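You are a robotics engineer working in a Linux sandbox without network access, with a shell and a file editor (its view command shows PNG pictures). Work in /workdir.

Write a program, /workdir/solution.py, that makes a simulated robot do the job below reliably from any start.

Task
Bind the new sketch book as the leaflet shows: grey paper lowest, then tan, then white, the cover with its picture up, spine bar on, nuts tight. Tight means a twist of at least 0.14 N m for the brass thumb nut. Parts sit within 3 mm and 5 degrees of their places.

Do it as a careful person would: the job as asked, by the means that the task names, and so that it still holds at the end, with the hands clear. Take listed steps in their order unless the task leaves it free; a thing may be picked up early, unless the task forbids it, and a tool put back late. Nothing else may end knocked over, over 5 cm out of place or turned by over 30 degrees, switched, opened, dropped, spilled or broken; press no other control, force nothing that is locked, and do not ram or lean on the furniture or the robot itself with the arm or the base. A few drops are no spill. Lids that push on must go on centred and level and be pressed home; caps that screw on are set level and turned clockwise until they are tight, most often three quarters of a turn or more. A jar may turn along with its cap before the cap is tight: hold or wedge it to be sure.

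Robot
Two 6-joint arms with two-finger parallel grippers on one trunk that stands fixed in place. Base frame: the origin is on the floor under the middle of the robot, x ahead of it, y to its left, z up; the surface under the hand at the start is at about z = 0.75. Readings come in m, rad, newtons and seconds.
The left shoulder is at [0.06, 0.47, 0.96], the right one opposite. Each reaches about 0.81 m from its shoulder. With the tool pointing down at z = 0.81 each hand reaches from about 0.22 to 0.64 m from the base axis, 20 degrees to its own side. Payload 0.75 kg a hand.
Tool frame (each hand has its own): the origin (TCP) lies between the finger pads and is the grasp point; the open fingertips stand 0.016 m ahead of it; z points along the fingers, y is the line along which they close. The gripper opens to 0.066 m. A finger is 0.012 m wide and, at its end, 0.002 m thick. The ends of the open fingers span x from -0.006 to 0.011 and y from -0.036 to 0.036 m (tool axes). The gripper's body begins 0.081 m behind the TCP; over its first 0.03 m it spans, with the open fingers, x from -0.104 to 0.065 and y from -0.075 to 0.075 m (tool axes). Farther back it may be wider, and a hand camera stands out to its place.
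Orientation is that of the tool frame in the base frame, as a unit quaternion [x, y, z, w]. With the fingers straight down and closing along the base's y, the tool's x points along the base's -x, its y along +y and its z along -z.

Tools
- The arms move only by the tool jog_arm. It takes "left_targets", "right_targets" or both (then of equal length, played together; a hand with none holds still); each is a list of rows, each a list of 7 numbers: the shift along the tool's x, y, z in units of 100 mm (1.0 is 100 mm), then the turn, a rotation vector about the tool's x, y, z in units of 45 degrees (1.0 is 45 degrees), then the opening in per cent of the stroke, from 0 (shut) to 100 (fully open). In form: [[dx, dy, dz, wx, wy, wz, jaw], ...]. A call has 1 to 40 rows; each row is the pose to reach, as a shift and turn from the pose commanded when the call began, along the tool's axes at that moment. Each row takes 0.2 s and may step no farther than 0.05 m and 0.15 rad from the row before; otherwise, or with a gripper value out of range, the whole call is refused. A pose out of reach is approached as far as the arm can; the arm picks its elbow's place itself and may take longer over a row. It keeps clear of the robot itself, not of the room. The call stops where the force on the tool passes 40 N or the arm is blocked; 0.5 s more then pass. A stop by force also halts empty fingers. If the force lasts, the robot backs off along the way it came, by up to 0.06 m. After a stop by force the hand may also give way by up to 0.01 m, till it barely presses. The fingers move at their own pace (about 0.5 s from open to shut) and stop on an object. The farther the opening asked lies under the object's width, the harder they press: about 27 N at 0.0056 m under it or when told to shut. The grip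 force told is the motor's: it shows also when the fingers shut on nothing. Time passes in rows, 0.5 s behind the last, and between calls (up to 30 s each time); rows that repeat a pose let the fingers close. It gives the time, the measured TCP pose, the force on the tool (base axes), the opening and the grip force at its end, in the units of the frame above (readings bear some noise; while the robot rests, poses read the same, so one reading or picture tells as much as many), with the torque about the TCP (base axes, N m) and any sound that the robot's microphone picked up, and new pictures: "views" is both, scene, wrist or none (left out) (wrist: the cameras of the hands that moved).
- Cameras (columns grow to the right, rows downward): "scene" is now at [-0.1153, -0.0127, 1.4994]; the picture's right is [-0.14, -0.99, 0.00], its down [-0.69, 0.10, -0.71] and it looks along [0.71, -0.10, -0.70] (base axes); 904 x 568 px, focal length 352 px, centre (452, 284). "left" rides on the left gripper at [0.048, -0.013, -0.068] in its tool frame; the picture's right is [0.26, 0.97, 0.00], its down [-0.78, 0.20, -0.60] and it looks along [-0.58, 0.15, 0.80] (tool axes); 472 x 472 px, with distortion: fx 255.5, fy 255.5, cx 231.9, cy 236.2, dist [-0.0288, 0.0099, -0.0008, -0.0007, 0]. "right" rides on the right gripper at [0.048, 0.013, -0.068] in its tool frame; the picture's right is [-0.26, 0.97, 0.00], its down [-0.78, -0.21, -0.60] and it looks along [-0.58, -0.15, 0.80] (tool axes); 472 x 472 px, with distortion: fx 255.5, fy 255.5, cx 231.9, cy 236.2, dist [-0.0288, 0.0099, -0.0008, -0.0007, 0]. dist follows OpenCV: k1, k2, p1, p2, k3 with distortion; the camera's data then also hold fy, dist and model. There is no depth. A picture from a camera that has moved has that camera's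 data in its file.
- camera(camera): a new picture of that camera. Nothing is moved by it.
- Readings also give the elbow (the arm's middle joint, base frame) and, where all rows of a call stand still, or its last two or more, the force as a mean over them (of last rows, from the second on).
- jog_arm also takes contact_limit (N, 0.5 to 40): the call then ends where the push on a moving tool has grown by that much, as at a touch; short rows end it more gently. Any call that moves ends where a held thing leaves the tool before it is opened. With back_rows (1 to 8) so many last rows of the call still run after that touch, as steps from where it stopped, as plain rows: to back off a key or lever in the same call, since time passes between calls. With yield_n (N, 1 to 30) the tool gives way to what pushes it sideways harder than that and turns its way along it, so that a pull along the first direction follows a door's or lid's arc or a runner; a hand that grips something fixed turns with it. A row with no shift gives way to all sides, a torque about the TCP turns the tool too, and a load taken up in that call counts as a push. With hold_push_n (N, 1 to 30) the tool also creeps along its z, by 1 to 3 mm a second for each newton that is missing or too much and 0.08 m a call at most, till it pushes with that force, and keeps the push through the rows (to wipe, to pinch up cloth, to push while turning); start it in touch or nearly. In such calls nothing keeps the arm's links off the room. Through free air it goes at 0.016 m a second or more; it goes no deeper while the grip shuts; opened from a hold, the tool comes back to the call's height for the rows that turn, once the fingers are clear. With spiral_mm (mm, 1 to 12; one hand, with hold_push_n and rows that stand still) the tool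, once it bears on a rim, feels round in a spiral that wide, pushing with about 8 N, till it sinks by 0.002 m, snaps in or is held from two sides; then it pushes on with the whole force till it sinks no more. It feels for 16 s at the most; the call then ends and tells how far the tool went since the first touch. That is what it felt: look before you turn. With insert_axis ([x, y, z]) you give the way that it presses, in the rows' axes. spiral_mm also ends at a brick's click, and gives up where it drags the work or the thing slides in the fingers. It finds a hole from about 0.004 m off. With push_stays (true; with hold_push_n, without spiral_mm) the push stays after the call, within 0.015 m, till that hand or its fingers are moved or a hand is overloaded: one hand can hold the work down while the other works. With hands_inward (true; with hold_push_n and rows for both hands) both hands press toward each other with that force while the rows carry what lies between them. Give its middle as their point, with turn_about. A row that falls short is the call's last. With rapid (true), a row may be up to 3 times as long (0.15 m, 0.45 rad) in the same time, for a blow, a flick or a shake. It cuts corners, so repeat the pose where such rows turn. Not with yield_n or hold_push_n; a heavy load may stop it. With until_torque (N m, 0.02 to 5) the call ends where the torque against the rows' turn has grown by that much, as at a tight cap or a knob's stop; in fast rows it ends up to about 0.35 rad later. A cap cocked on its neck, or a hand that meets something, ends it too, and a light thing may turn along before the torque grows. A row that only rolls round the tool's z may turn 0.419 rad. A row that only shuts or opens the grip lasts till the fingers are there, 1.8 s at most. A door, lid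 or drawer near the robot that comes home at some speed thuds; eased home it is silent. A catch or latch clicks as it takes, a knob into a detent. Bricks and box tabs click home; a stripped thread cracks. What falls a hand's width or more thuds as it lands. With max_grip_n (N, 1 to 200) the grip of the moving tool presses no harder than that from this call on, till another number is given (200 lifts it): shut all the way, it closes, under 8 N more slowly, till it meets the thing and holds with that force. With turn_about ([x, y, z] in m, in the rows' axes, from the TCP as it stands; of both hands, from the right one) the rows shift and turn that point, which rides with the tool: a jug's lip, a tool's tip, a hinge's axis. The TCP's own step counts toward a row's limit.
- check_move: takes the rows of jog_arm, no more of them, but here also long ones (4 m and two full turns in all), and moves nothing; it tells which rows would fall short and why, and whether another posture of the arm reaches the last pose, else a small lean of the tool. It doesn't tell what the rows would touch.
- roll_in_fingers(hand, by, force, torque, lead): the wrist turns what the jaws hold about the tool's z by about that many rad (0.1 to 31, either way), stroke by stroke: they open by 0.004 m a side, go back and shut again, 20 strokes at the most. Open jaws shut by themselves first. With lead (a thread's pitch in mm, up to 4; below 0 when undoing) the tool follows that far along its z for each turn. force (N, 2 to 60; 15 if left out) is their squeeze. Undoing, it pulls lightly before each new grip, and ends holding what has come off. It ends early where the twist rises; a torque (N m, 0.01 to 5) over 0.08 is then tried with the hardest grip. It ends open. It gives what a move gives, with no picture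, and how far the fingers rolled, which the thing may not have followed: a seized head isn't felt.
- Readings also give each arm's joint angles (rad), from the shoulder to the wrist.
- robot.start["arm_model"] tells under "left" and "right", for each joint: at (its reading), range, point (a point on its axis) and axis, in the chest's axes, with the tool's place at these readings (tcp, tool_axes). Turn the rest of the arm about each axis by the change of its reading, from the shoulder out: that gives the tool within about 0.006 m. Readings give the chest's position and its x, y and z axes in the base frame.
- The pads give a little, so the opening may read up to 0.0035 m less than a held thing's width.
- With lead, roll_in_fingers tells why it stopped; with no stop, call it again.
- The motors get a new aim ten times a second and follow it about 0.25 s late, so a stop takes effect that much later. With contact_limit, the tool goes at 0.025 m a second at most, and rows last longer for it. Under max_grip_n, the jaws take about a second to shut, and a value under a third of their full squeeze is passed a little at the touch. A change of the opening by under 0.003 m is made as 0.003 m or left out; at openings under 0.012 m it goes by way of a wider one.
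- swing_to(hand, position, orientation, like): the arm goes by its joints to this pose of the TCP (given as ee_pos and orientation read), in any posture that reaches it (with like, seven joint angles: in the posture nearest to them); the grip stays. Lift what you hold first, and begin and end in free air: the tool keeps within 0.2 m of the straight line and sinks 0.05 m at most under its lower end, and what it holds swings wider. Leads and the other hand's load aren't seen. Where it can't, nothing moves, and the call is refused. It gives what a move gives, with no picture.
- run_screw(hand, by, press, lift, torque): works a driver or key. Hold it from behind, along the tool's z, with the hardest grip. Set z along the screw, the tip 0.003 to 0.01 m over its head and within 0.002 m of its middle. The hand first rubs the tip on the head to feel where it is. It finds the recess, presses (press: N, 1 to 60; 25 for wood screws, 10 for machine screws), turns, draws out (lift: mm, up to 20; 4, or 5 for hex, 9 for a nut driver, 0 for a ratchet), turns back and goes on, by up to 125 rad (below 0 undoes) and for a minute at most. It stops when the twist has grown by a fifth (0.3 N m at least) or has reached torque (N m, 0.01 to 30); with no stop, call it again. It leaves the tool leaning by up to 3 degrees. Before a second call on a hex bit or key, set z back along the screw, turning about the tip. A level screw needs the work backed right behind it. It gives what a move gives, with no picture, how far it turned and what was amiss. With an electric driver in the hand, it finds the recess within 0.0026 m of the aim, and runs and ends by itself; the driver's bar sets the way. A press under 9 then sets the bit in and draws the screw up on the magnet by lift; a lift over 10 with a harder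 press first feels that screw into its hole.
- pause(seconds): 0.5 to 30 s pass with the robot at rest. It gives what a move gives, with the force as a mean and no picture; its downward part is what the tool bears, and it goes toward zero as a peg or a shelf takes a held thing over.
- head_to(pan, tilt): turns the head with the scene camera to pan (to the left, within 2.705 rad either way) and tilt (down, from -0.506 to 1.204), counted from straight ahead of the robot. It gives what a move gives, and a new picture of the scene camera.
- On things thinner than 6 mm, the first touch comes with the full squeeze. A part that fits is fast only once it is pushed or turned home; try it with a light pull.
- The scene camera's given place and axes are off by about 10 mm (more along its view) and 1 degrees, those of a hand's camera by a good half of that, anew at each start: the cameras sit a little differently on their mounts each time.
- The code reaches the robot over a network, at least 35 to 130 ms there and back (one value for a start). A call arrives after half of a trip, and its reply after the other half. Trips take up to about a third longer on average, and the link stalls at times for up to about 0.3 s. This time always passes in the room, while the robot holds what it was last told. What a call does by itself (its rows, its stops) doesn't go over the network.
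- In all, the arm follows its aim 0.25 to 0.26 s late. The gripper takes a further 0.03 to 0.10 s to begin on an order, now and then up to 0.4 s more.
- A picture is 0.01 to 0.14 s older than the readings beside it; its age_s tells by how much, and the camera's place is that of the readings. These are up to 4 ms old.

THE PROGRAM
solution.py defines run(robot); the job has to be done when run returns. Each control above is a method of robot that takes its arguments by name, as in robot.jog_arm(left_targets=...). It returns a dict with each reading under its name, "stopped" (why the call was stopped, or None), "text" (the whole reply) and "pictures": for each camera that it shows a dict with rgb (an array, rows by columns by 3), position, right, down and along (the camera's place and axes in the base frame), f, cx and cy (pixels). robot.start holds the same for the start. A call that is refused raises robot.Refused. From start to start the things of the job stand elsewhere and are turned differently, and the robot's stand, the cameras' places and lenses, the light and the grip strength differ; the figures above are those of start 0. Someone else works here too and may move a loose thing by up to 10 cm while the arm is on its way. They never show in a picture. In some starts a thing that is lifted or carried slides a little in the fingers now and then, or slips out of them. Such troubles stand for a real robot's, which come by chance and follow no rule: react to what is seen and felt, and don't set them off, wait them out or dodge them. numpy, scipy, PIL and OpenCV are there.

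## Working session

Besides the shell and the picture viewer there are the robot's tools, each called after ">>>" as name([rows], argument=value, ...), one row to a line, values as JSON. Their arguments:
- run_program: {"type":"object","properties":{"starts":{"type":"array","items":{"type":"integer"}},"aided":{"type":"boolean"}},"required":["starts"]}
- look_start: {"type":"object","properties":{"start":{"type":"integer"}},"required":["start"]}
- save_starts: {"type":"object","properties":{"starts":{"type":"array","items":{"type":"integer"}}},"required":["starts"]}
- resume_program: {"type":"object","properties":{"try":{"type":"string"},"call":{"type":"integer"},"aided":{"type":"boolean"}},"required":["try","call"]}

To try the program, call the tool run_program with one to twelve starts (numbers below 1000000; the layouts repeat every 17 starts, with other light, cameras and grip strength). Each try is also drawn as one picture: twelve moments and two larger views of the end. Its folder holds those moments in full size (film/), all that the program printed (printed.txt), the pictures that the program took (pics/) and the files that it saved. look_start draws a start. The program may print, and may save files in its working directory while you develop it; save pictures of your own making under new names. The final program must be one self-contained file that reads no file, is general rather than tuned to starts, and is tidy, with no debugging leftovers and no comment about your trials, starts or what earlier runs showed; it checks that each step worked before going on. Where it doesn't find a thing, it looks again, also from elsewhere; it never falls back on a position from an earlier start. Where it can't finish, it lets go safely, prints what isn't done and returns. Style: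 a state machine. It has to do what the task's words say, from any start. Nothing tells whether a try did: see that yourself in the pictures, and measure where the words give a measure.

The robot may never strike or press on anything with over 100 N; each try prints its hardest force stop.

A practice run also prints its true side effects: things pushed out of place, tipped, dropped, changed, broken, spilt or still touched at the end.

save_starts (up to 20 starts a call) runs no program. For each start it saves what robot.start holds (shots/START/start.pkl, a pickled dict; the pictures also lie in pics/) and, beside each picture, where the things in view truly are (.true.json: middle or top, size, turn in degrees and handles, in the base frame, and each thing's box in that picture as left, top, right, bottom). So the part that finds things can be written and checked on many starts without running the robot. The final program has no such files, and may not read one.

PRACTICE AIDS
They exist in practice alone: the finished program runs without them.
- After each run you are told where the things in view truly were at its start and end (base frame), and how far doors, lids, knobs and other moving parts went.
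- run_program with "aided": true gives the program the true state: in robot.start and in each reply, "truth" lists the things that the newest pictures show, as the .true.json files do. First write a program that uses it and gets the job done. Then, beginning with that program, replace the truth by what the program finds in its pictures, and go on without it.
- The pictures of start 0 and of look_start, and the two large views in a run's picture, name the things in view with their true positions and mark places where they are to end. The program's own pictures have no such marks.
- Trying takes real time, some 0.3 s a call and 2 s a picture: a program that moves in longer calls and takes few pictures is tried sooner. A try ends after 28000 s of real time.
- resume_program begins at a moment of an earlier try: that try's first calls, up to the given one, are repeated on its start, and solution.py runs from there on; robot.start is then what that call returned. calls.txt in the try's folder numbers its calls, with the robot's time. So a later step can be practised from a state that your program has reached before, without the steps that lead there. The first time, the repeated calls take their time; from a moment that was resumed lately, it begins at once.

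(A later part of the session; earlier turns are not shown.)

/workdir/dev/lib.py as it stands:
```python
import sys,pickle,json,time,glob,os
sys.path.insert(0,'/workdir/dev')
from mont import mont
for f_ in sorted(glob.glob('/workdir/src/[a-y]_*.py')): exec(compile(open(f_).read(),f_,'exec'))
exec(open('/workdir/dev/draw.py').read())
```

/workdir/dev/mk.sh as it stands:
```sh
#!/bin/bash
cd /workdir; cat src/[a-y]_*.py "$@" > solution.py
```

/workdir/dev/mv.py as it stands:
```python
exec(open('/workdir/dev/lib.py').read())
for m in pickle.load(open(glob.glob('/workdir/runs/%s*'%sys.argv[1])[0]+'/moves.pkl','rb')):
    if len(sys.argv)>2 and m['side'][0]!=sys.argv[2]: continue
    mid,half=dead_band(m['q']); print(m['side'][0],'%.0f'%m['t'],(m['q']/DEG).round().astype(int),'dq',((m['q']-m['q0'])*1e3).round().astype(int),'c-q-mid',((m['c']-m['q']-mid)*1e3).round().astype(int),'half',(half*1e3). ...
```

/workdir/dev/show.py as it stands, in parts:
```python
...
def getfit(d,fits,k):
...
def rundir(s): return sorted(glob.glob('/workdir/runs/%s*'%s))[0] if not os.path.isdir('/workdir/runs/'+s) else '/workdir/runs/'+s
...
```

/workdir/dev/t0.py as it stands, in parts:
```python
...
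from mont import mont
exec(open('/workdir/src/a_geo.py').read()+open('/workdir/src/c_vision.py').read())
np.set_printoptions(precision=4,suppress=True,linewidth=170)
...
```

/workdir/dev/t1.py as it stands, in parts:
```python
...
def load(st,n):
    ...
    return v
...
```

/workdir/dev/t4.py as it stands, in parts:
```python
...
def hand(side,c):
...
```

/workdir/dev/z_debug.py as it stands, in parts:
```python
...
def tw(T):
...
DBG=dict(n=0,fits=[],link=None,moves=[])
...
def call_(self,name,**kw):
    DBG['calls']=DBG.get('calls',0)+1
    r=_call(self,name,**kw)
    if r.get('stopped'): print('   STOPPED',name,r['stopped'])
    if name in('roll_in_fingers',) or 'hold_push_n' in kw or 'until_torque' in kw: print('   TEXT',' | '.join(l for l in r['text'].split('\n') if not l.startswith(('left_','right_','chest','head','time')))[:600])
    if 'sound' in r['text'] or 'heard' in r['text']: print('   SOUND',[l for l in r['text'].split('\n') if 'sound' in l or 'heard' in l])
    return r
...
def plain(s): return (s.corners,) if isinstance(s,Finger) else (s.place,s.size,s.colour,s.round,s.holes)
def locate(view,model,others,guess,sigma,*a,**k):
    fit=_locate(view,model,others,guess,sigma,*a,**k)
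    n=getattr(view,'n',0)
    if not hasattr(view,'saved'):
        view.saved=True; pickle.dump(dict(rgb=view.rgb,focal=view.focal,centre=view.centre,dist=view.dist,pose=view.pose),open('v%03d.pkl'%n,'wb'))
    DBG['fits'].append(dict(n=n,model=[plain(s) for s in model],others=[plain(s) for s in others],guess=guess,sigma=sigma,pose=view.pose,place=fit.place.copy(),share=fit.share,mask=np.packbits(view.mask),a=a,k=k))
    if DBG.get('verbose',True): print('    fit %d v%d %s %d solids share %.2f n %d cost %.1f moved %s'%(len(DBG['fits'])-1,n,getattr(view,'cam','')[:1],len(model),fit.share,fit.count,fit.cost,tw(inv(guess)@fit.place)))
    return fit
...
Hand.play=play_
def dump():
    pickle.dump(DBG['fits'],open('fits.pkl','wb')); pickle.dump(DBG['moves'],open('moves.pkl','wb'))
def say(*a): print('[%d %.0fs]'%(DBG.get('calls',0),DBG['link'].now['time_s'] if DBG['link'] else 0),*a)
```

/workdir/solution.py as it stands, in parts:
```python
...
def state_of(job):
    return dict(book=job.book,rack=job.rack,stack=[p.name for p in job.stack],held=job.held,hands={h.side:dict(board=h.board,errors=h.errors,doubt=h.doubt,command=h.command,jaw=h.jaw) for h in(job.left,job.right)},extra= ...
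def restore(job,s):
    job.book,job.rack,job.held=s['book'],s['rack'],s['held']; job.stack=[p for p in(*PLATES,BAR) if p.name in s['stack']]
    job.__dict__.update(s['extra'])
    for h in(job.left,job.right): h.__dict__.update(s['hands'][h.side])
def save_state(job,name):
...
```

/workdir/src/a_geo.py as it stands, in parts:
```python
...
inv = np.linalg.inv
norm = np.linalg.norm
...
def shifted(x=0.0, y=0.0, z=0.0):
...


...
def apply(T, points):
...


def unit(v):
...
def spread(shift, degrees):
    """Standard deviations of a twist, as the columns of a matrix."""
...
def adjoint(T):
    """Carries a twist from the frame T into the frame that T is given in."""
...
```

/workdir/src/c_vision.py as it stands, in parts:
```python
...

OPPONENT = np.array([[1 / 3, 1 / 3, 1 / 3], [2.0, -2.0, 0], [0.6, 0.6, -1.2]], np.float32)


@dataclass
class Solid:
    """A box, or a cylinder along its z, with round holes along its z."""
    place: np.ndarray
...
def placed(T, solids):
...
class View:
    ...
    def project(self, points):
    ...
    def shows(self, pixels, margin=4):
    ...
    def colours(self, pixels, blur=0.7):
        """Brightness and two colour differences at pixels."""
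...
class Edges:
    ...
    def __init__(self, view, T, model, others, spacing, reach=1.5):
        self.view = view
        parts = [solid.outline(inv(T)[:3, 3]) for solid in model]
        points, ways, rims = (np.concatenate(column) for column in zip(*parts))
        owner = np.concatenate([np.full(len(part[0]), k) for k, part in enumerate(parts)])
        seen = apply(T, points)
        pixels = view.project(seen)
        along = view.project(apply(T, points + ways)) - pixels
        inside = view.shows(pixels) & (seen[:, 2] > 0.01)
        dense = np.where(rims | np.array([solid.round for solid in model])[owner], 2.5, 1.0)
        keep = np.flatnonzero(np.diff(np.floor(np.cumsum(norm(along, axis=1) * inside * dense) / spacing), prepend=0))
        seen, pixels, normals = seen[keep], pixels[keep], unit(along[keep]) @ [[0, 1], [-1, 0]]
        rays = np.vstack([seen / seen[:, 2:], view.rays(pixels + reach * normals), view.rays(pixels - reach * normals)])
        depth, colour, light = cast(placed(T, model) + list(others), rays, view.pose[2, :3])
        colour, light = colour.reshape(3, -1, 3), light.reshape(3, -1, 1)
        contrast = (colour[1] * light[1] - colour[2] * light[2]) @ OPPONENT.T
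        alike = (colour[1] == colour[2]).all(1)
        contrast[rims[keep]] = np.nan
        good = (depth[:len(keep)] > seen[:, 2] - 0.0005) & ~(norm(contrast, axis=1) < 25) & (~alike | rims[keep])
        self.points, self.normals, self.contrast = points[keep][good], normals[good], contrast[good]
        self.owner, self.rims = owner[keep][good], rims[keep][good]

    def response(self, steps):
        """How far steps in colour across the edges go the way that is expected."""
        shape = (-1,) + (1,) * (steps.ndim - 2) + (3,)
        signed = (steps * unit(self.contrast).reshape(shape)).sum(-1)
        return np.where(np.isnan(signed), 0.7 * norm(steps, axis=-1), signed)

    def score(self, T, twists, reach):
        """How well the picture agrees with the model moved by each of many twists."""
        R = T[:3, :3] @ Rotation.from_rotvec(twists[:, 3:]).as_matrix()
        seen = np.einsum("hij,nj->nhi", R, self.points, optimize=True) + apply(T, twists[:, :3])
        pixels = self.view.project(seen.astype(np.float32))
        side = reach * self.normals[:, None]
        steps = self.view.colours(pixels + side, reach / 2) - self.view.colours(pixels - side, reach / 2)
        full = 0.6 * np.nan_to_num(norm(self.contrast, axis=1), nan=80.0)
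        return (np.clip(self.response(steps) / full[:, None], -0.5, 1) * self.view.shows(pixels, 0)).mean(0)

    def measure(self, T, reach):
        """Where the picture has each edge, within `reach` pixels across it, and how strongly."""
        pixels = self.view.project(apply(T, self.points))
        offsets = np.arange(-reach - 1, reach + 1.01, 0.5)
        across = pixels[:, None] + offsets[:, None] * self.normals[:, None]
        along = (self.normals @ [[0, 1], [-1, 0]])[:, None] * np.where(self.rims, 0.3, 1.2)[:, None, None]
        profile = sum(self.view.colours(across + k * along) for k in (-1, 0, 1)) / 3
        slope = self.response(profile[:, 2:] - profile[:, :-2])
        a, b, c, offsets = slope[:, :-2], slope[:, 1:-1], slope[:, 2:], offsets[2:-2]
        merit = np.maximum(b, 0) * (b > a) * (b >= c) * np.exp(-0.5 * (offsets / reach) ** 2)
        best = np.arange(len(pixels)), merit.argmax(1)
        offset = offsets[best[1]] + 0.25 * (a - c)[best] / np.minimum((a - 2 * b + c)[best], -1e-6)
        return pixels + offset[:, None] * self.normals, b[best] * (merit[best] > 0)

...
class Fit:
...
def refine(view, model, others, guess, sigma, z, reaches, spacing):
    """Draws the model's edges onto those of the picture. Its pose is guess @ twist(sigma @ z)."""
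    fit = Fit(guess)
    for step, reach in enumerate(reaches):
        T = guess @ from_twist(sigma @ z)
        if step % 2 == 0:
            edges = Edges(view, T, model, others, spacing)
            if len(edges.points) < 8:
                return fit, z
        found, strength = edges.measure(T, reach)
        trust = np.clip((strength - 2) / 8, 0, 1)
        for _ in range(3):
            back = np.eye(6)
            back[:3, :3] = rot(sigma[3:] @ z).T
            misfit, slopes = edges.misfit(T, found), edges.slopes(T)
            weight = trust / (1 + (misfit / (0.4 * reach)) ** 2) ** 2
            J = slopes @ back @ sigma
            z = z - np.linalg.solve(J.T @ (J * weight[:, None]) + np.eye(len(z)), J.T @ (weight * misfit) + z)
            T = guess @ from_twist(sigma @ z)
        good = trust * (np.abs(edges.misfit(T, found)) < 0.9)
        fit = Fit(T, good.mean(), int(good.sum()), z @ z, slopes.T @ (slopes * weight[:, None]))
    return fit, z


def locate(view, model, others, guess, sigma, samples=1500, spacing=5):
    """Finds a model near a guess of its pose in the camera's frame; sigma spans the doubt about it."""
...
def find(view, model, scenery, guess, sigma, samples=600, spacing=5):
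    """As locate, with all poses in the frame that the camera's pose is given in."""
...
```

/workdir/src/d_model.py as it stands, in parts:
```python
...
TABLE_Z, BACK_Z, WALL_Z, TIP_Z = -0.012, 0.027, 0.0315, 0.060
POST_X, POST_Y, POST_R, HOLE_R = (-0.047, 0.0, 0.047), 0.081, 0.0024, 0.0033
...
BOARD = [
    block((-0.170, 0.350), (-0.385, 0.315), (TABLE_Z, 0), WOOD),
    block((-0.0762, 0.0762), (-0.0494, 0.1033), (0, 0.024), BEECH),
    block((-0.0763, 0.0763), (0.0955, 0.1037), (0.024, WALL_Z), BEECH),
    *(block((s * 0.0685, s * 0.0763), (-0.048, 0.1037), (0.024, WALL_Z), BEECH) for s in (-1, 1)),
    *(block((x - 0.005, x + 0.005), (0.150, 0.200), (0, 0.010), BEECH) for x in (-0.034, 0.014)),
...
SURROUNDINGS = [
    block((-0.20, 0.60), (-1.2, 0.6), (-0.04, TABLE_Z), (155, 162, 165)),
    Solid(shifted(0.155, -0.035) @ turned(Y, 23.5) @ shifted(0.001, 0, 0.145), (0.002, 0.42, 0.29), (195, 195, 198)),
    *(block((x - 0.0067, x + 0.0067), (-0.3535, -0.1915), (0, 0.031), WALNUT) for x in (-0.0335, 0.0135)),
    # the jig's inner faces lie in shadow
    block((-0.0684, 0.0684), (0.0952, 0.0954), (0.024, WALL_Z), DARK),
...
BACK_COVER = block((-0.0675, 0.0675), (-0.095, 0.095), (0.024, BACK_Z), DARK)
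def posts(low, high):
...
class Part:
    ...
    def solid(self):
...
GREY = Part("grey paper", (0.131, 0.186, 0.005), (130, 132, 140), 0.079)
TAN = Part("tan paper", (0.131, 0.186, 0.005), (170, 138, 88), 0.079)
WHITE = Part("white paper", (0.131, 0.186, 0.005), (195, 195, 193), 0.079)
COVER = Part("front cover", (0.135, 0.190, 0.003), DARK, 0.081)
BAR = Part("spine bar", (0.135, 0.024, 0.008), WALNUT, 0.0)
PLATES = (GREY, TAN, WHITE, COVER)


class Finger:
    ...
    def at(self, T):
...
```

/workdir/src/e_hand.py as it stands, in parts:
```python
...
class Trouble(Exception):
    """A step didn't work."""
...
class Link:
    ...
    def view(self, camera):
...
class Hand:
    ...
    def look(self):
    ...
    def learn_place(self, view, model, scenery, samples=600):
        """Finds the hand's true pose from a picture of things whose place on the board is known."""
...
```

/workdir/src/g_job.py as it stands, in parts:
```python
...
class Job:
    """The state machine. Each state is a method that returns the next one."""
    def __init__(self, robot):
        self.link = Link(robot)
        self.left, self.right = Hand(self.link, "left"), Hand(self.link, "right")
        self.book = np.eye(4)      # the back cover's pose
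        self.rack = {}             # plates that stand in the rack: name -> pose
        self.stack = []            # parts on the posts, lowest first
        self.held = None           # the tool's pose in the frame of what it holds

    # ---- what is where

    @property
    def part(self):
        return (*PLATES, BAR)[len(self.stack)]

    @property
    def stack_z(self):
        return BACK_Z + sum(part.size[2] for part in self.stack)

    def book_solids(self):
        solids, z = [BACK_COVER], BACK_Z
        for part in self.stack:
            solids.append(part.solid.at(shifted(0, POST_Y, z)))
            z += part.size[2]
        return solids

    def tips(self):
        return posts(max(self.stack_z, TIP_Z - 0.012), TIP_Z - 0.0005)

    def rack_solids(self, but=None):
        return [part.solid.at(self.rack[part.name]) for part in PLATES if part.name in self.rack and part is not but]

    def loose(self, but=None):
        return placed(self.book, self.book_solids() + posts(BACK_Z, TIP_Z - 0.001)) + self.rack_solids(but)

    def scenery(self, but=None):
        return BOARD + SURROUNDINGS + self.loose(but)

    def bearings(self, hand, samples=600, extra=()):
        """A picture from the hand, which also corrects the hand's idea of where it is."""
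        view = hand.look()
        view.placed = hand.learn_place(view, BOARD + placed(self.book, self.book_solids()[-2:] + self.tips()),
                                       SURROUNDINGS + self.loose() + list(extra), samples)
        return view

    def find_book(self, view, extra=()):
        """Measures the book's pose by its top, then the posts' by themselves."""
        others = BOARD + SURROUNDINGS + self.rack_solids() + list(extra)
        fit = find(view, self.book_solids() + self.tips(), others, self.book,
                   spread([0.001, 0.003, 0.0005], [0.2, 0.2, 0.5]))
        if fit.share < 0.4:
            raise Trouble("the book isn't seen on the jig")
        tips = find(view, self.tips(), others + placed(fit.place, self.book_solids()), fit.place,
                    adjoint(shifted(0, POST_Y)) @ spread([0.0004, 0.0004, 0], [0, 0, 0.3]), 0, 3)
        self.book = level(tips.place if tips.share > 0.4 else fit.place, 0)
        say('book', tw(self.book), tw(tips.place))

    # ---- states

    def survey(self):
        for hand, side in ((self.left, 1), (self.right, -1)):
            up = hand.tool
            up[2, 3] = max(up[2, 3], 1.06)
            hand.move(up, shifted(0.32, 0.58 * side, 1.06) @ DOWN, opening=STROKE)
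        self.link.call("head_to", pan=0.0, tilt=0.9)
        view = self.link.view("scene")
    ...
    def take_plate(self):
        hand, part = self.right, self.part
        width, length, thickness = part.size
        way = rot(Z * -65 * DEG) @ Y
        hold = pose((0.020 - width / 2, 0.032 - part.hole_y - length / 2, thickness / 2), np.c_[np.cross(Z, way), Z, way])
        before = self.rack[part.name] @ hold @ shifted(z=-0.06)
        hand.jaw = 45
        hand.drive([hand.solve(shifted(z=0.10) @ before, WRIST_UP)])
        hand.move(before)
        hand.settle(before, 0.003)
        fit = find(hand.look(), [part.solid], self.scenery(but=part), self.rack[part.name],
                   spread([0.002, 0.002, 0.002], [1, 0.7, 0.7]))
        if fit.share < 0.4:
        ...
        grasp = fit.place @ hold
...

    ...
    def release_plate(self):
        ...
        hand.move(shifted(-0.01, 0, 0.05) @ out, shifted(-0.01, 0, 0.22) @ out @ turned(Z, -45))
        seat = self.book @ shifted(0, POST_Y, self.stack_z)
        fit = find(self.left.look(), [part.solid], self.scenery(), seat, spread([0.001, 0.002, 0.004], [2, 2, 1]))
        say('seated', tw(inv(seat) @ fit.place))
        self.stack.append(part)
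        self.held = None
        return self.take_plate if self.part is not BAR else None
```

View /workdir/v/a.png

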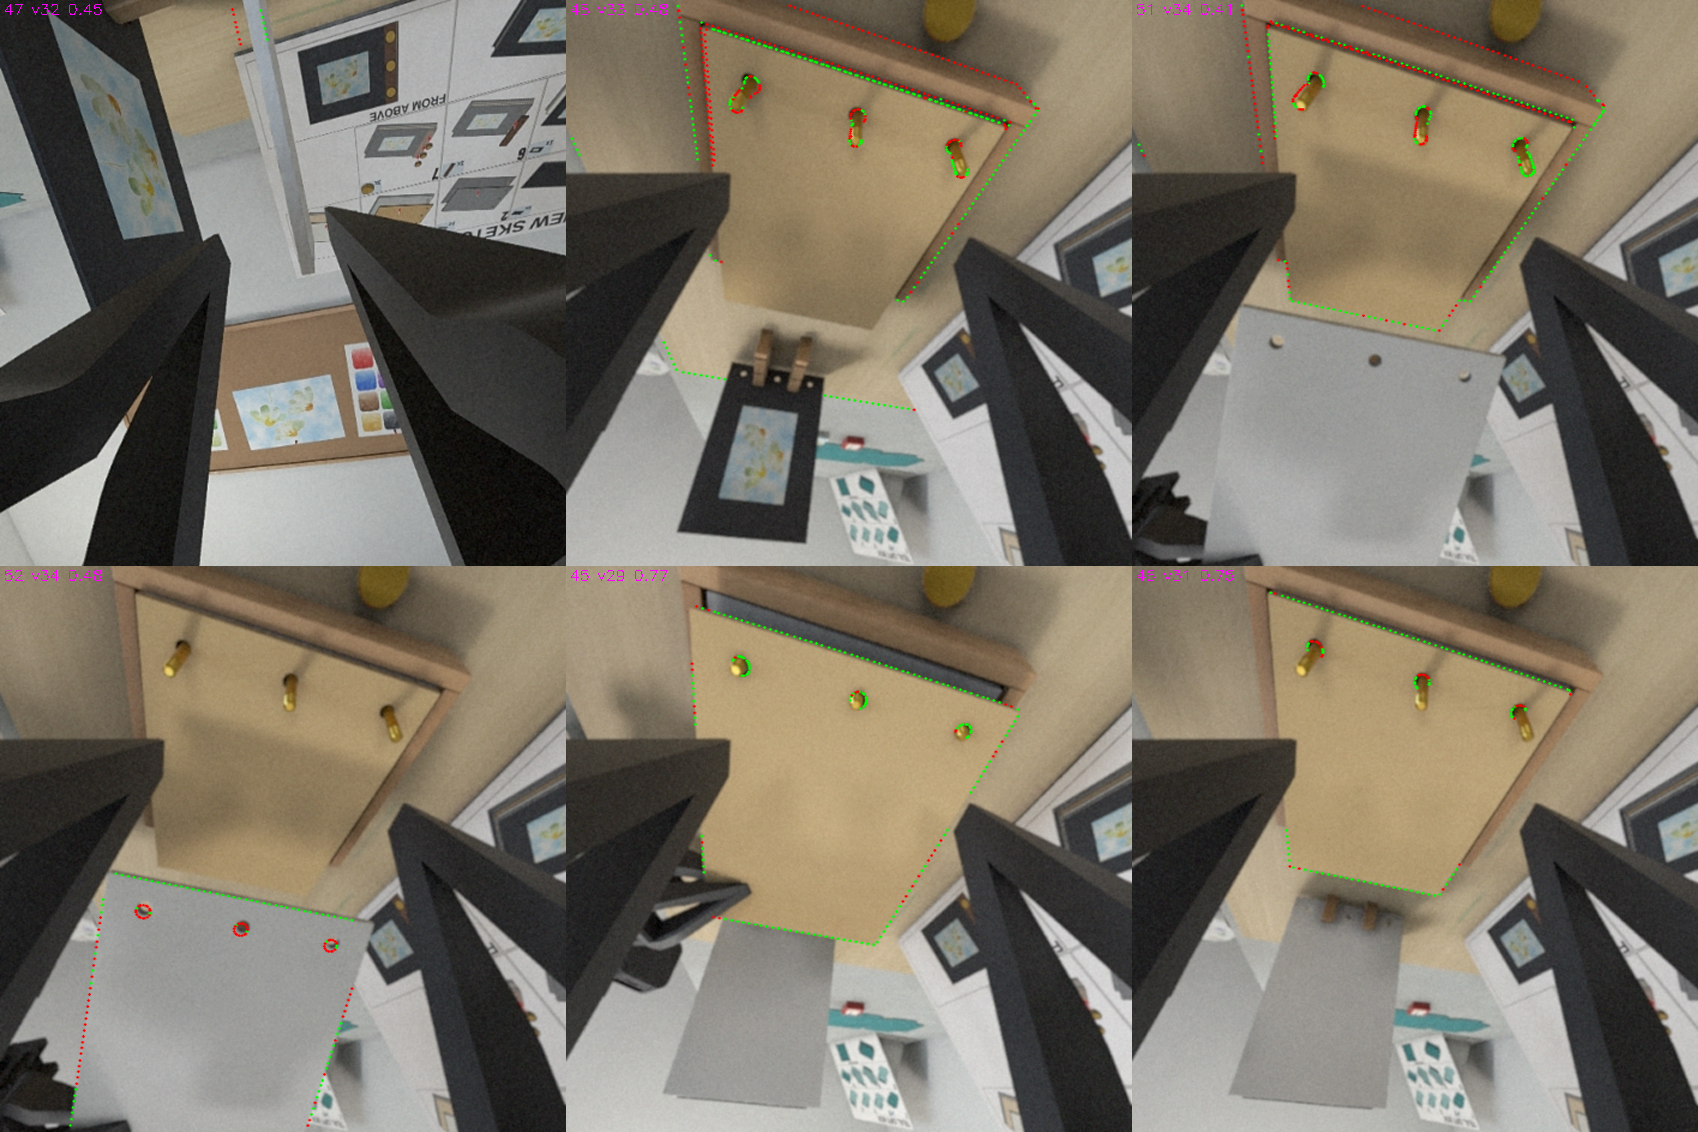

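```bash
cd /workdir && python - <<'E'
p='src/c_vision.py'; s=open(p).read()
old=s[s.index("        contrast = (colour[1] * light[1]"):s.index("    def measure(self")]
new='''        contrast = (colour[1] * light[1] - colour[2] * light[2]) @ OPPONENT.T
        contrast = np.nan_to_num(contrast - np.clip(contrast, -SHADING, SHADING)) * ~rims[keep, None]
        good = (depth[:len(keep)] > seen[:, 2] - 0.0005) & ((colour[1] != colour[2]).any(1) | rims[keep])
        self.points, self.normals, self.contrast = points[keep][good], normals[good], contrast[good]
        self.owner, self.rims = owner[keep][good], rims[keep][good]
        self.sure = norm(self.contrast, axis=1)
        self.weight = np.where(self.rims, 1.0, np.clip(self.sure / 40, 0.35, 1))

    def response(self, steps):
        """How far steps in colour across the edges go the way that is expected, if one is."""
        shape = (-1,) + (1,) * (steps.ndim - 2)
        signed, any_way = (steps * unit(self.contrast).reshape(shape + (3,))).sum(-1), 0.7 * norm(steps, axis=-1)
        return np.where(self.sure.reshape(shape) > 12, np.maximum(signed, np.minimum(2 * signed, any_way)), any_way)

    def score(self, T, twists, reach):
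        """How well the picture agrees with the model moved by each of many twists."""
        R = T[:3, :3] @ Rotation.from_rotvec(twists[:, 3:]).as_matrix()
        seen = np.einsum("hij,nj->nhi", R, self.points, optimize=True) + apply(T, twists[:, :3])
        pixels = self.view.project(seen.astype(np.float32))
        side = reach * self.normals[:, None]
        steps = self.view.colours(pixels + side, reach / 2) - self.view.colours(pixels - side, reach / 2)
        agreement = np.clip(self.response(steps) / (20 + 0.5 * self.sure[:, None]), -0.5, 1)
        return self.weight @ (agreement * self.view.shows(pixels, 0)) / self.weight.sum()

'''
s=s.replace(old,new)
s=s.replace("fit = Fit(T, good.mean(),","fit = Fit(T, np.average(good, weights=edges.weight),")
s=s.replace("np.float32)\n\n\n@dataclass\nclass Solid","np.float32)\nSHADING = np.array([45, 8, 8])      # how much of a step in these three may be due to light alone\n\n\n@dataclass\nclass Solid")
open(p,'w').write(s)
E
cat > dev/reg.py <<'E'
# reg.py run [ranges]: refit all saved fits with the present code
import sys; args=sys.argv[1:]; sys.argv=['x']
exec(open('/workdir/dev/show.py').read().split("if __name__")[0])
d=rundir(args[0]); fits=pickle.load(open(d+'/fits.pkl','rb'))
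ks=[k for a in args[1:] for k in range(int(a.split('-')[0]),int(a.split('-')[-1])+1)] or range(len(fits))
for k in ks:
    v,m,o,f=getfit(d,fits,k); t=time.time()
    fit=locate(v,m,o,f['guess'],f['sigma'],*f['a'],**f['k'])
    print(k,'v%d'%f['n'],len(m),'share %.2f -> %.2f n %d cost %.1f'%(f['share'],fit.share,fit.count,fit.cost),tw(inv(f['place'])@fit.place),'%.2fs'%(time.time()-t))
    f['place'],f['share']=fit.place,fit.share
os.makedirs('/workdir/runs/reg',exist_ok=True); os.system('rm -f /workdir/runs/reg/*; ln -s %s/v*.pkl /workdir/runs/reg/'%d); pickle.dump(fits,open('/workdir/runs/reg/fits.pkl','wb'))
E
python dev/reg.py 011_start3 45-49; python dev/reg.py 011_start0;  python dev/show.py reg 3 1.2 47 48 51 52 45 46
```

```text
45 v29 1 share 0.83 -> 0.92 n 192 cost 0.4 [-0.0 -0.0 -0.0 mm -0.0 0.1 -0.0 deg] 0.12s
46 v30 12 share 0.70 -> 0.82 n 162 cost 0.1 [-0.2 -0.1 -0.2 mm -0.0 -0.0 0.0 deg] 0.09s
47 v30 1 share 0.75 -> 0.85 n 164 cost 0.2 [-0.2 -0.0 0.0 mm -0.0 0.1 -0.0 deg] 0.12s
48 v32 1 share 0.77 -> 0.91 n 161 cost 0.9 [0.1 -0.2 -0.5 mm -0.2 -0.0 -0.1 deg] 0.11s
49 v33 1 share 0.00 -> 0.84 n 69 cost 19.2 [-0.2 0.3 8.1 mm 0.5 1.1 -0.1 deg] 0.08s
0 v1 8 share 0.81 -> 0.76 n 224 cost 1.4 [0.3 -0.1 -0.8 mm -0.1 -0.0 0.0 deg] 0.81s
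1 v2 2 share 1.00 -> 1.00 n 124 cost 3.1 [0.0 -0.0 -0.0 mm 0.0 0.0 0.0 deg] 0.11s
2 v3 2 share 0.99 -> 0.99 n 119 cost 1.7 [0.0 0.0 -0.0 mm -0.0 0.0 0.0 deg] 0.10s
3 v4 11 share 0.69 -> 0.69 n 123 cost 4.5 [0.2 -0.3 0.1 mm -0.0 -0.0 -0.0 deg] 0.31s
4 v5 11 share 0.80 -> 0.88 n 229 cost 3.9 [0.3 -0.8 0.4 mm -0.1 -0.1 -0.0 deg] 0.31s
5 v6 11 share 0.87 -> 0.91 n 151 cost 2.0 [0.8 -0.6 1.1 mm -0.1 -0.1 -0.0 deg] 0.23s
6 v7 11 share 0.72 -> 0.82 n 340 cost 5.1 [-0.2 0.3 0.2 mm 0.1 0.0 -0.0 deg] 0.44s
7 v8 11 share 0.59 -> 0.69 n 274 cost 1.2 [0.2 0.3 -0.0 mm 0.1 -0.0 -0.1 deg] 0.42s
8 v9 11 share 0.62 -> 0.75 n 246 cost 3.9 [0.1 -0.0 0.1 mm 0.0 -0.0 -0.0 deg] 0.22s
9 v10 1 share 1.00 -> 1.00 n 95 cost 9.6 [0.1 -0.1 0.1 mm 0.0 0.0 0.0 deg] 0.08s
10 v11 11 share 0.73 -> 0.81 n 277 cost 0.9 [0.0 -0.1 0.1 mm -0.0 -0.0 -0.0 deg] 0.22s
11 v11 4 share 0.75 -> 0.78 n 99 cost 0.1 [-0.0 -0.1 -0.1 mm -0.0 -0.0 -0.0 deg] 0.10s
12 v11 3 share 0.67 -> 0.74 n 99 cost 0.0 [0.0 -0.1 0.0 mm -0.0 -0.0 -0.0 deg] 0.02s
13 v12 11 share 0.71 -> 0.83 n 204 cost 1.2 [0.1 0.0 0.1 mm 0.0 -0.0 -0.0 deg] 0.07s
14 v12 1 share 0.87 -> 0.89 n 148 cost 1.3 [-0.0 0.2 0.1 mm 0.1 0.0 0.0 deg] 0.37s
15 v13 11 share 0.67 -> 0.77 n 202 cost 0.3 [0.1 0.0 0.0 mm -0.0 -0.0 -0.0 deg] 0.07s
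16 v13 1 share 0.76 -> 0.82 n 122 cost 1.2 [-0.1 0.0 0.1 mm 0.0 -0.0 0.0 deg] 0.10s
17 v14 11 share 0.65 -> 0.80 n 111 cost 0.3 [0.0 0.1 -0.0 mm 0.0 -0.0 -0.0 deg] 0.07s
18 v14 1 share 0.86 -> 0.94 n 198 cost 0.5 [0.0 -0.0 -0.0 mm -0.0 0.0 -0.0 deg] 0.11s
19 v15 11 share 0.64 -> 0.82 n 107 cost 0.2 [-0.0 0.0 -0.0 mm -0.0 0.0 0.0 deg] 0.07s
20 v15 1 share 0.86 -> 0.93 n 200 cost 0.4 [0.0 0.0 0.0 mm -0.0 0.1 -0.0 deg] 0.11s
21 v16 11 share 0.63 -> 0.74 n 114 cost 1.2 [-0.1 0.2 -0.2 mm 0.0 0.0 0.0 deg] 0.07s
22 v16 1 share 0.81 -> 0.86 n 194 cost 0.2 [-0.0 -0.0 0.0 mm -0.0 0.0 -0.0 deg] 0.11s
23 v17 11 share 0.58 -> 0.64 n 122 cost 1.6 [-0.0 0.1 -0.0 mm 0.0 0.0 -0.0 deg] 0.07s
24 v17 1 share 0.82 -> 0.91 n 185 cost 0.3 [-0.0 -0.0 -0.0 mm 0.0 -0.1 0.0 deg] 0.11s
25 v19 1 share 0.82 -> 0.86 n 127 cost 1.9 [0.0 -0.0 -0.1 mm -0.1 -0.1 -0.0 deg] 0.10s
26 v20 1 share 0.98 -> 0.96 n 88 cost 8.4 [0.0 -0.0 0.0 mm 0.0 0.0 -0.0 deg] 0.08s
27 v21 12 share 0.51 -> 0.56 n 255 cost 5.2 [0.2 -0.1 -0.1 mm -0.0 -0.0 -0.0 deg] 0.27s
28 v21 5 share 0.65 -> 0.68 n 211 cost 3.6 [0.0 0.4 0.0 mm -0.1 0.1 0.0 deg] 0.15s
29 v21 3 share 0.68 -> 0.51 n 70 cost 3.2 [0.0 -0.2 -0.0 mm 0.0 -0.0 0.2 deg] 0.03s
30 v22 12 share 0.45 -> 0.56 n 240 cost 2.8 [0.0 -0.1 -0.1 mm -0.0 0.0 0.0 deg] 0.09s
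31 v22 1 share 0.88 -> 0.81 n 128 cost 1.0 [0.0 0.1 0.1 mm 0.1 -0.1 -0.0 deg] 0.39s
32 v23 12 share 0.48 -> 0.56 n 230 cost 0.4 [0.1 -0.0 -0.0 mm 0.0 0.0 -0.0 deg] 0.09s
33 v23 1 share 0.93 -> 0.95 n 137 cost 0.7 [0.0 0.0 0.0 mm 0.0 -0.0 0.0 deg] 0.10s
34 v24 12 share 0.54 -> 0.66 n 123 cost 0.6 [0.1 -0.1 -0.0 mm -0.0 -0.0 -0.0 deg] 0.08s
35 v24 1 share 0.79 -> 0.87 n 184 cost 0.3 [-0.0 -0.1 -0.0 mm 0.0 0.1 -0.0 deg] 0.11s
36 v25 12 share 0.63 -> 0.76 n 126 cost 0.3 [0.1 0.0 -0.0 mm 0.0 -0.0 -0.0 deg] 0.08s
37 v25 1 share 0.81 -> 0.90 n 193 cost 0.4 [-0.0 -0.1 -0.1 mm -0.0 0.0 -0.0 deg] 0.12s
38 v26 12 share 0.59 -> 0.75 n 121 cost 0.2 [0.0 0.0 -0.1 mm -0.0 0.0 -0.0 deg] 0.09s
39 v26 1 share 0.79 -> 0.89 n 188 cost 0.8 [-0.0 -0.1 -0.1 mm -0.0 -0.0 -0.0 deg] 0.12s
40 v27 12 share 0.63 -> 0.74 n 118 cost 0.4 [0.0 -0.0 -0.0 mm -0.0 -0.0 -0.0 deg] 0.08s
41 v27 1 share 0.82 -> 0.90 n 190 cost 0.3 [-0.0 -0.0 -0.0 mm 0.0 -0.0 0.0 deg] 0.11s
42 v28 12 share 0.61 -> 0.74 n 111 cost 0.2 [0.1 0.1 -0.0 mm -0.0 0.0 -0.1 deg] 0.08s
43 v28 1 share 0.79 -> 0.88 n 185 cost 0.2 [0.0 -0.1 -0.1 mm -0.0 -0.0 -0.0 deg] 0.11s
44 v29 12 share 0.64 -> 0.68 n 141 cost 0.5 [0.1 -0.0 0.1 mm -0.0 0.0 -0.0 deg] 0.08s
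45 v29 1 share 0.77 -> 0.81 n 160 cost 0.1 [0.0 -0.2 -0.3 mm -0.1 0.1 -0.1 deg] 0.11s
46 v31 1 share 0.75 -> 0.80 n 157 cost 0.9 [0.1 -1.0 -1.1 mm -0.1 0.1 -0.1 deg] 0.10s
47 v32 1 share 0.45 -> 0.92 n 85 cost 10.3 [0.5 0.7 4.6 mm 0.6 -0.0 0.1 deg] 0.08s
48 v33 12 share 0.48 -> 0.45 n 235 cost 2.1 [-0.5 -0.3 -0.4 mm 0.0 -0.0 -0.1 deg] 0.28s
49 v33 6 share 0.57 -> 0.48 n 207 cost 2.2 [-0.7 -0.6 -0.1 mm 0.1 0.0 -0.0 deg] 0.17s
50 v33 3 share 0.70 -> 0.76 n 99 cost 3.5 [-0.3 0.2 -0.0 mm -0.0 0.0 -0.2 deg] 0.03s
51 v34 12 share 0.41 -> 0.40 n 222 cost 2.6 [0.2 -0.4 0.4 mm -0.0 -0.1 -0.0 deg] 0.09s
52 v34 1 share 0.48 -> 0.84 n 128 cost 0.8 [0.7 2.1 0.8 mm 0.5 0.8 -0.2 deg] 0.43s
```

View /workdir/v/a.png

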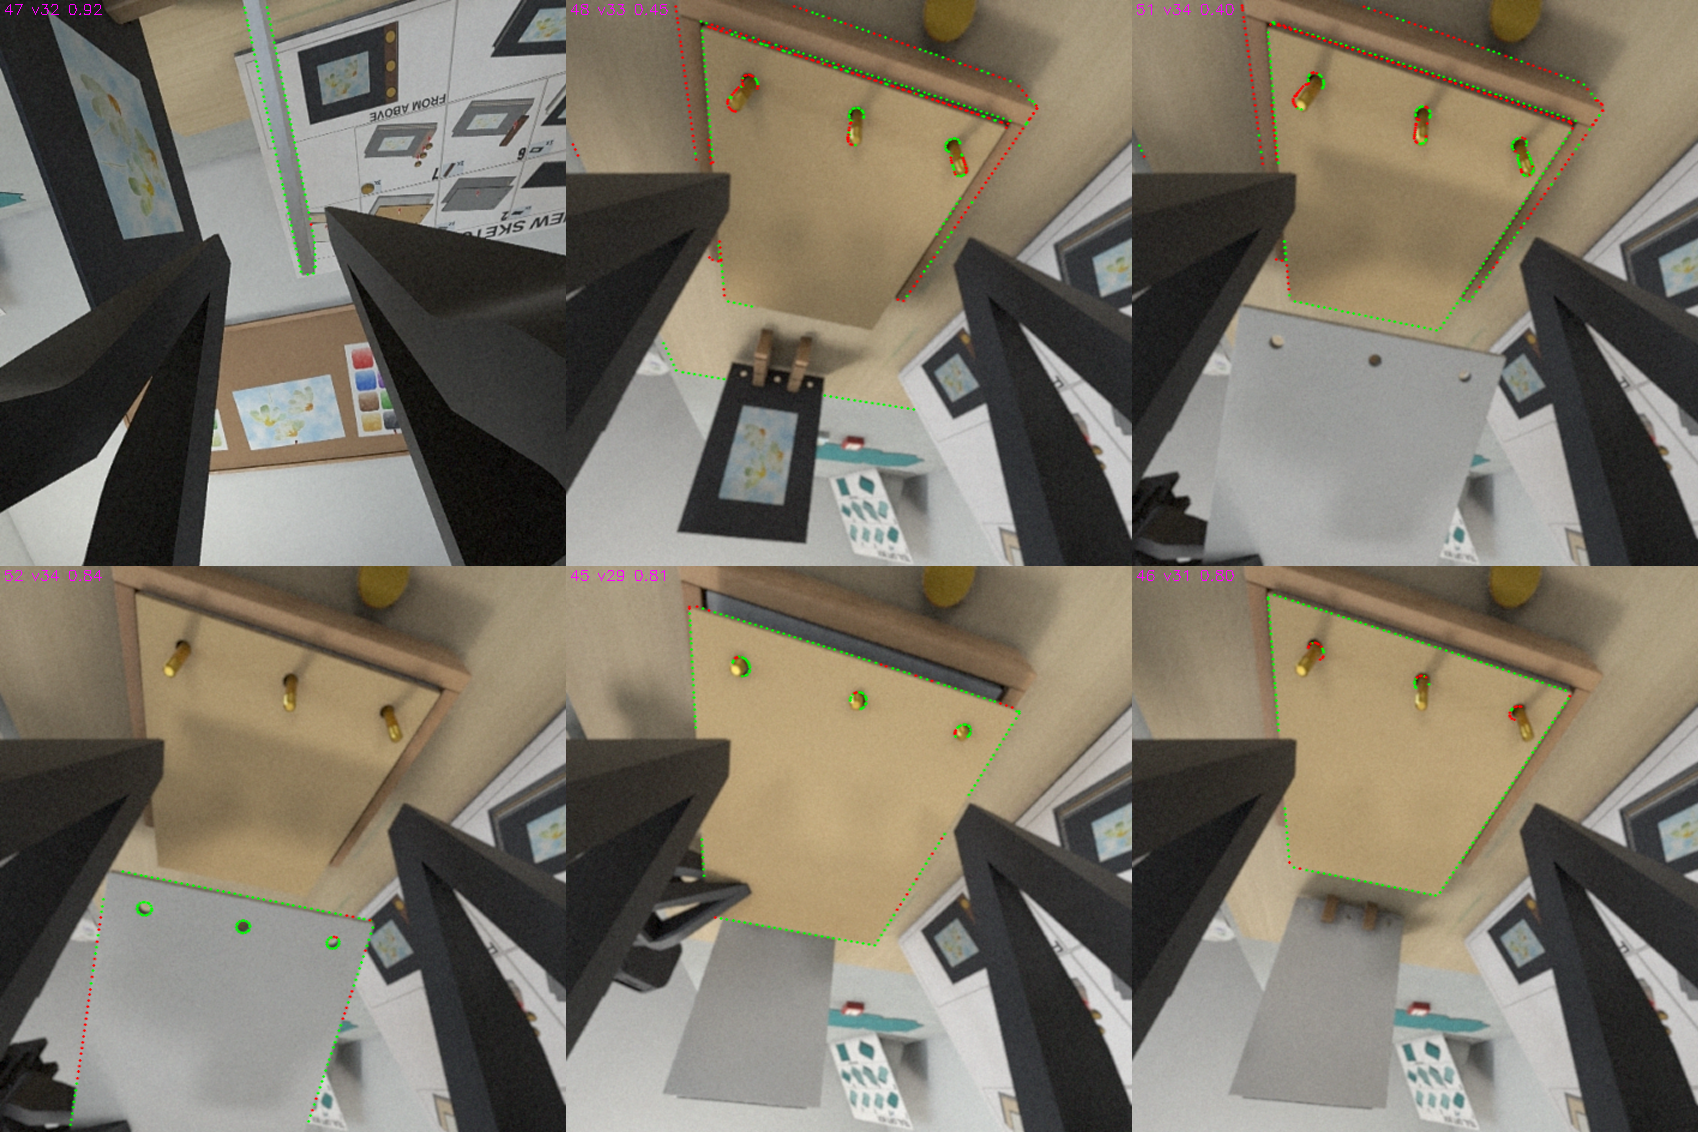

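```bash
cd /workdir && python dev/reg.py 011_start3 9 49 ; grep ' r 1 solids' runs/011_start*/printed.txt; python dev/show.py reg 2 1.6 9 49;  python dev/mv.py 011_start3 r | tail -5
```

```text
9 v10 1 share 0.99 -> 0.98 n 86 cost 22.3 [0.0 -0.0 0.1 mm 0.0 0.0 -0.0 deg] 0.09s
49 v33 1 share 0.00 -> 0.84 n 69 cost 19.2 [-0.2 0.3 8.1 mm 0.5 1.1 -0.1 deg] 0.08s
runs/011_start0/printed.txt:    fit 9 v10 r 1 solids share 1.00 n 95 cost 9.4 moved [0.6 1.2 5.9 | 0.5 -0.2 0.1]
runs/011_start0/printed.txt:    fit 26 v20 r 1 solids share 0.98 n 91 cost 8.4 moved [0.6 1.2 5.5 | 0.4 -0.2 0.1]
runs/011_start0/printed.txt:    fit 47 v32 r 1 solids share 0.45 n 5 cost 0.8 moved [0.0 0.0 1.7 | -0.1 -0.2 0.0]
runs/011_start3/printed.txt:    fit 9 v10 r 1 solids share 0.99 n 86 cost 22.0 moved [0.5 1.2 9.2 | 0.3 -0.3 0.0]
runs/011_start3/printed.txt:    fit 24 v19 r 1 solids share 0.82 n 70 cost 18.4 moved [-2.3 1.1 7.3 | 0.1 1.0 -0.8]
runs/011_start3/printed.txt:    fit 49 v33 r 1 solids share 0.00 n 0 cost 0.0 moved [0.0 0.0 0.0 | -0.0 0.0 -0.0]
r 99 [ 73  50  99  57 -69  52] dq [105 -44  91  89 -86  16] c-q-mid [ 18 -19  11   9  -2  -3] half [20  5]
r 102 [ 75  20 101  72 -58 -23] dq [   45  -520    31   262   189 -1302] c-q-mid [  0 -11 -23   6  14 -19] half [18  5]
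r 104 [ 69   2 114 104 -60 -78] dq [-115 -312  225  565  -45 -959] c-q-mid [ -3 -21   4  13  -3 -21] half [15  5]
r 105 [ 69  12 121  94 -57 -57] dq [  -1  181  131 -183   54  365] c-q-mid [-2 19 10 -4  9 -1] half [15  5]
r 106 [ 68  13 122  94 -57 -57] dq [-2  4  9 -5  5  0] c-q-mid [ 0 16  4  1  5 -7] half [15  5]
```

View /workdir/v/a.png

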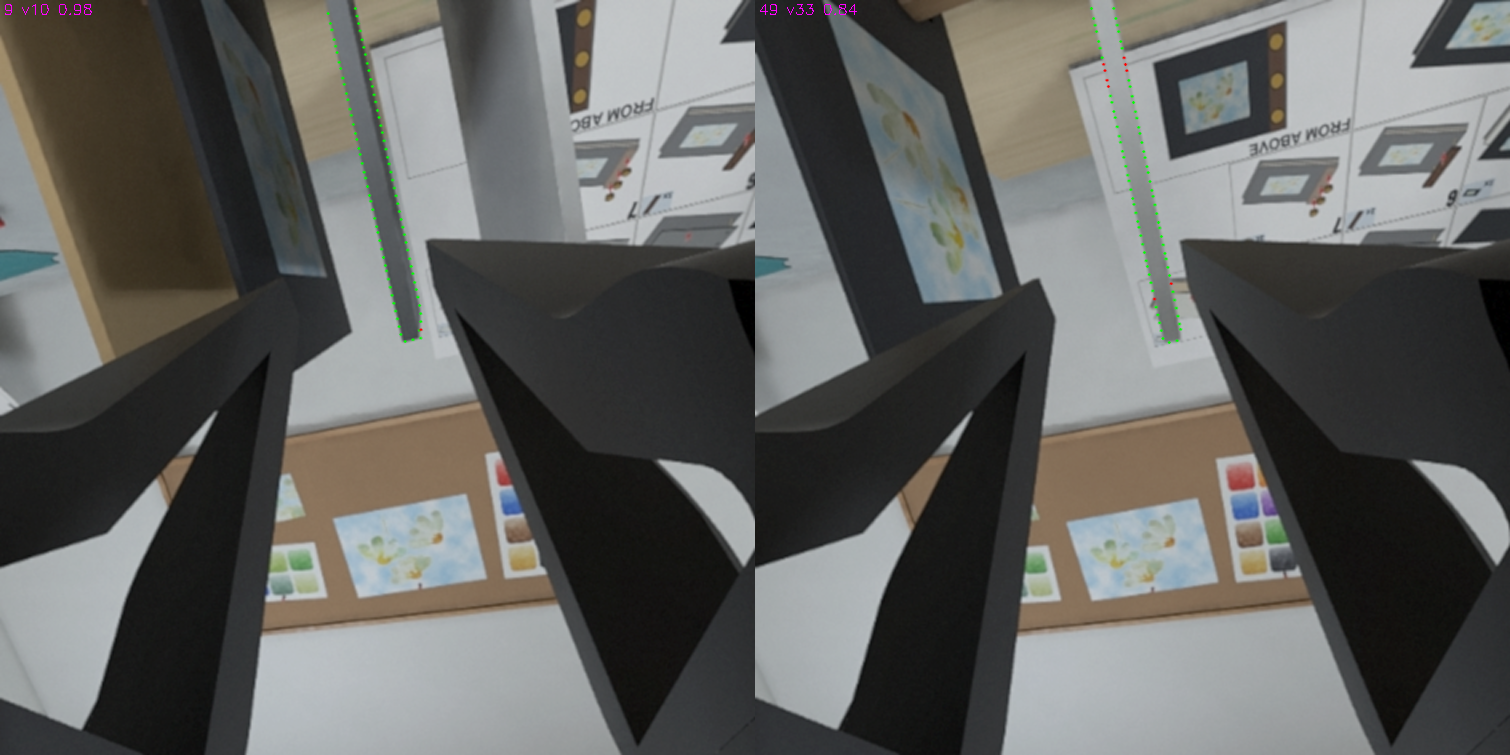

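```bash
cd /workdir && python - <<'E'
p='src/g_job.py'; s=open(p).read()
s=s.replace('''        self.stack = []            # parts on the posts, lowest first
''','''        self.stack = [BACK_COVER]  # the book's parts so far, lowest first, in the book's frame
''')
old=s[s.index("    @property\n    def part(self)"):s.index("    # ---- states")]
new='''    @property
    def part(self):
        return PARTS[len(self.stack) - 1]

    @property
    def stack_z(self):
        return BACK_Z + sum(part.size[2] for part in PARTS[:len(self.stack) - 1])

    def tips(self):
        return posts(max(self.stack_z, TIP_Z - 0.012), TIP_Z - 0.0005)

    def rack_solids(self, but=None):
        return [part.solid.at(self.rack[part.name]) for part in PLATES if part.name in self.rack and part is not but]

    def loose(self, but=None):
        return placed(self.book, self.stack + posts(BACK_Z, TIP_Z - 0.001)) + self.rack_solids(but)

    def scenery(self, but=None):
        return BOARD + SURROUNDINGS + self.loose(but)

    def bearings(self, hand, samples=600, extra=(), landmarks=()):
        """A picture from the hand, which also corrects the hand's idea of where it is."""
        view = hand.look()
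        view.placed = hand.learn_place(view, BOARD + placed(self.book, self.stack[-1:] + self.tips()) + list(landmarks),
                                       SURROUNDINGS + self.loose() + list(extra), samples)
        return view

    def find_book(self, view, extra=()):
        """Measures the book's pose by its top and its posts."""
        others = BOARD + SURROUNDINGS + self.rack_solids() + placed(self.book, self.stack[:-1]) + list(extra)
        fit = find(view, self.stack[-1:] + self.tips(), others, self.book,
                   adjoint(shifted(0, POST_Y)) @ spread([0.001, 0.002, 0], [0, 0, 0.5]))
        if fit.share < 0.4:
            raise Trouble("the book isn't seen on the jig")
        self.book = fit.place
        say('book', tw(self.book))

    def find_posts(self, view, extra=()):
        others = BOARD + SURROUNDINGS + placed(self.book, self.stack) + list(extra)
        fit = find(view, self.tips(), others, self.book,
                   adjoint(shifted(0, POST_Y)) @ spread([0.0007, 0.001, 0], [0, 0, 0.4]), 300, 3)
        if fit.share > 0.4:
            self.book = fit.place
        say('posts', tw(self.book), fit.share)

'''
s=s.replace(old,new)
s=s.replace('''        fit = find(hand.look(), [part.solid], self.scenery(but=part), self.rack[part.name],
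                   spread([0.002, 0.002, 0.002], [1, 0.7, 0.7]))''','''        view = self.bearings(hand, 2000, landmarks=self.rack_solids())
        fit = find(view, [part.solid], self.scenery(but=part), self.rack[part.name],
                   spread([0.002, 0.002, 0.003], [1, 0.7, 0.7]))''')
old=s[s.index("        seat = self.book @ shifted(0, POST_Y, self.stack_z)"):]
new='''        seat = self.book @ shifted(0, POST_Y, self.stack_z)
        view = self.bearings(self.left, 0, [part.solid.at(seat)])
        self.find_posts(view, [part.solid.at(seat)])
        seat = self.book @ shifted(0, POST_Y, self.stack_z)
        fit = find(view, [part.solid], self.scenery(), seat, spread([0.001, 0.002, 0.004], [2, 2, 1]))
        say('seated', tw(inv(seat) @ fit.place))
        fit = find(view, [part.solid], self.scenery(), seat, spread([0.0007, 0.0007, 0], [0, 0, 0.7]), 0)
        say('seated', tw(inv(seat) @ fit.place))
        self.stack.append(part.solid.at(inv(self.book) @ fit.place))
        self.held = None
        return self.take_plate if self.part is not BAR else None


'''
s=s.replace(old,new)
open(p,'w').write(s)
p='src/d_model.py'; s=open(p).read()
s=s.replace("PLATES = (GREY, TAN, WHITE, COVER)\n","PLATES = (GREY, TAN, WHITE, COVER)\nPARTS = (*PLATES, BAR)\n")
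open(p,'w').write(s)
p='dev/z_debug.py'; s=open(p).read()
s=s.replace("stack=[p.name for p in job.stack]","stack=[plain(p) for p in job.stack]").replace("job.stack=[p for p in(*PLATES,BAR) if p.name in s['stack']]","job.stack=[Solid(*t) for t in s['stack']]")
s=s.replace("if DBG.get('verbose',True): print(","if True: (print if DBG.get('verbose',False) else DBG.setdefault('log',[]).append)(")
s=s.replace("def dump():\n","def dump():\n    open('log.txt','w').write('\\n'.join(DBG.get('log',[]))+'\\n')\n")
s=s.replace("def say(*a): print('[%d %.0fs]'%(DBG.get('calls',0),DBG['link'].now['time_s'] if DBG['link'] else 0),*a)","def say(*a): DBG.setdefault('log',[]).append(' '.join(map(str,('[%d %.0fs]'%(DBG.get('calls',0),DBG['link'].now['time_s'] if DBG['link'] else 0),*a))))")
s=s.replace("print('   STOPPED',","say('   STOPPED',").replace("print('   TEXT',","say('   TEXT',").replace("print('   SOUND',","say('   SOUND',")
open(p,'w').write(s)
E
cat > dev/x2.py <<'E'
def run(robot):
    job=Job(robot); DBG['link']=job.link; state=job.survey
    try:
        while state:
            say('==',state.__name__); save_state(job,state.__name__); state=state()
        save_state(job,'end')
    except Trouble as t: print('TROUBLE',t); say('TROUBLE',t)
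    finally: dump()
E
dev/mk.sh dev/z_debug.py dev/x2.py
```

```text
(no output)
```

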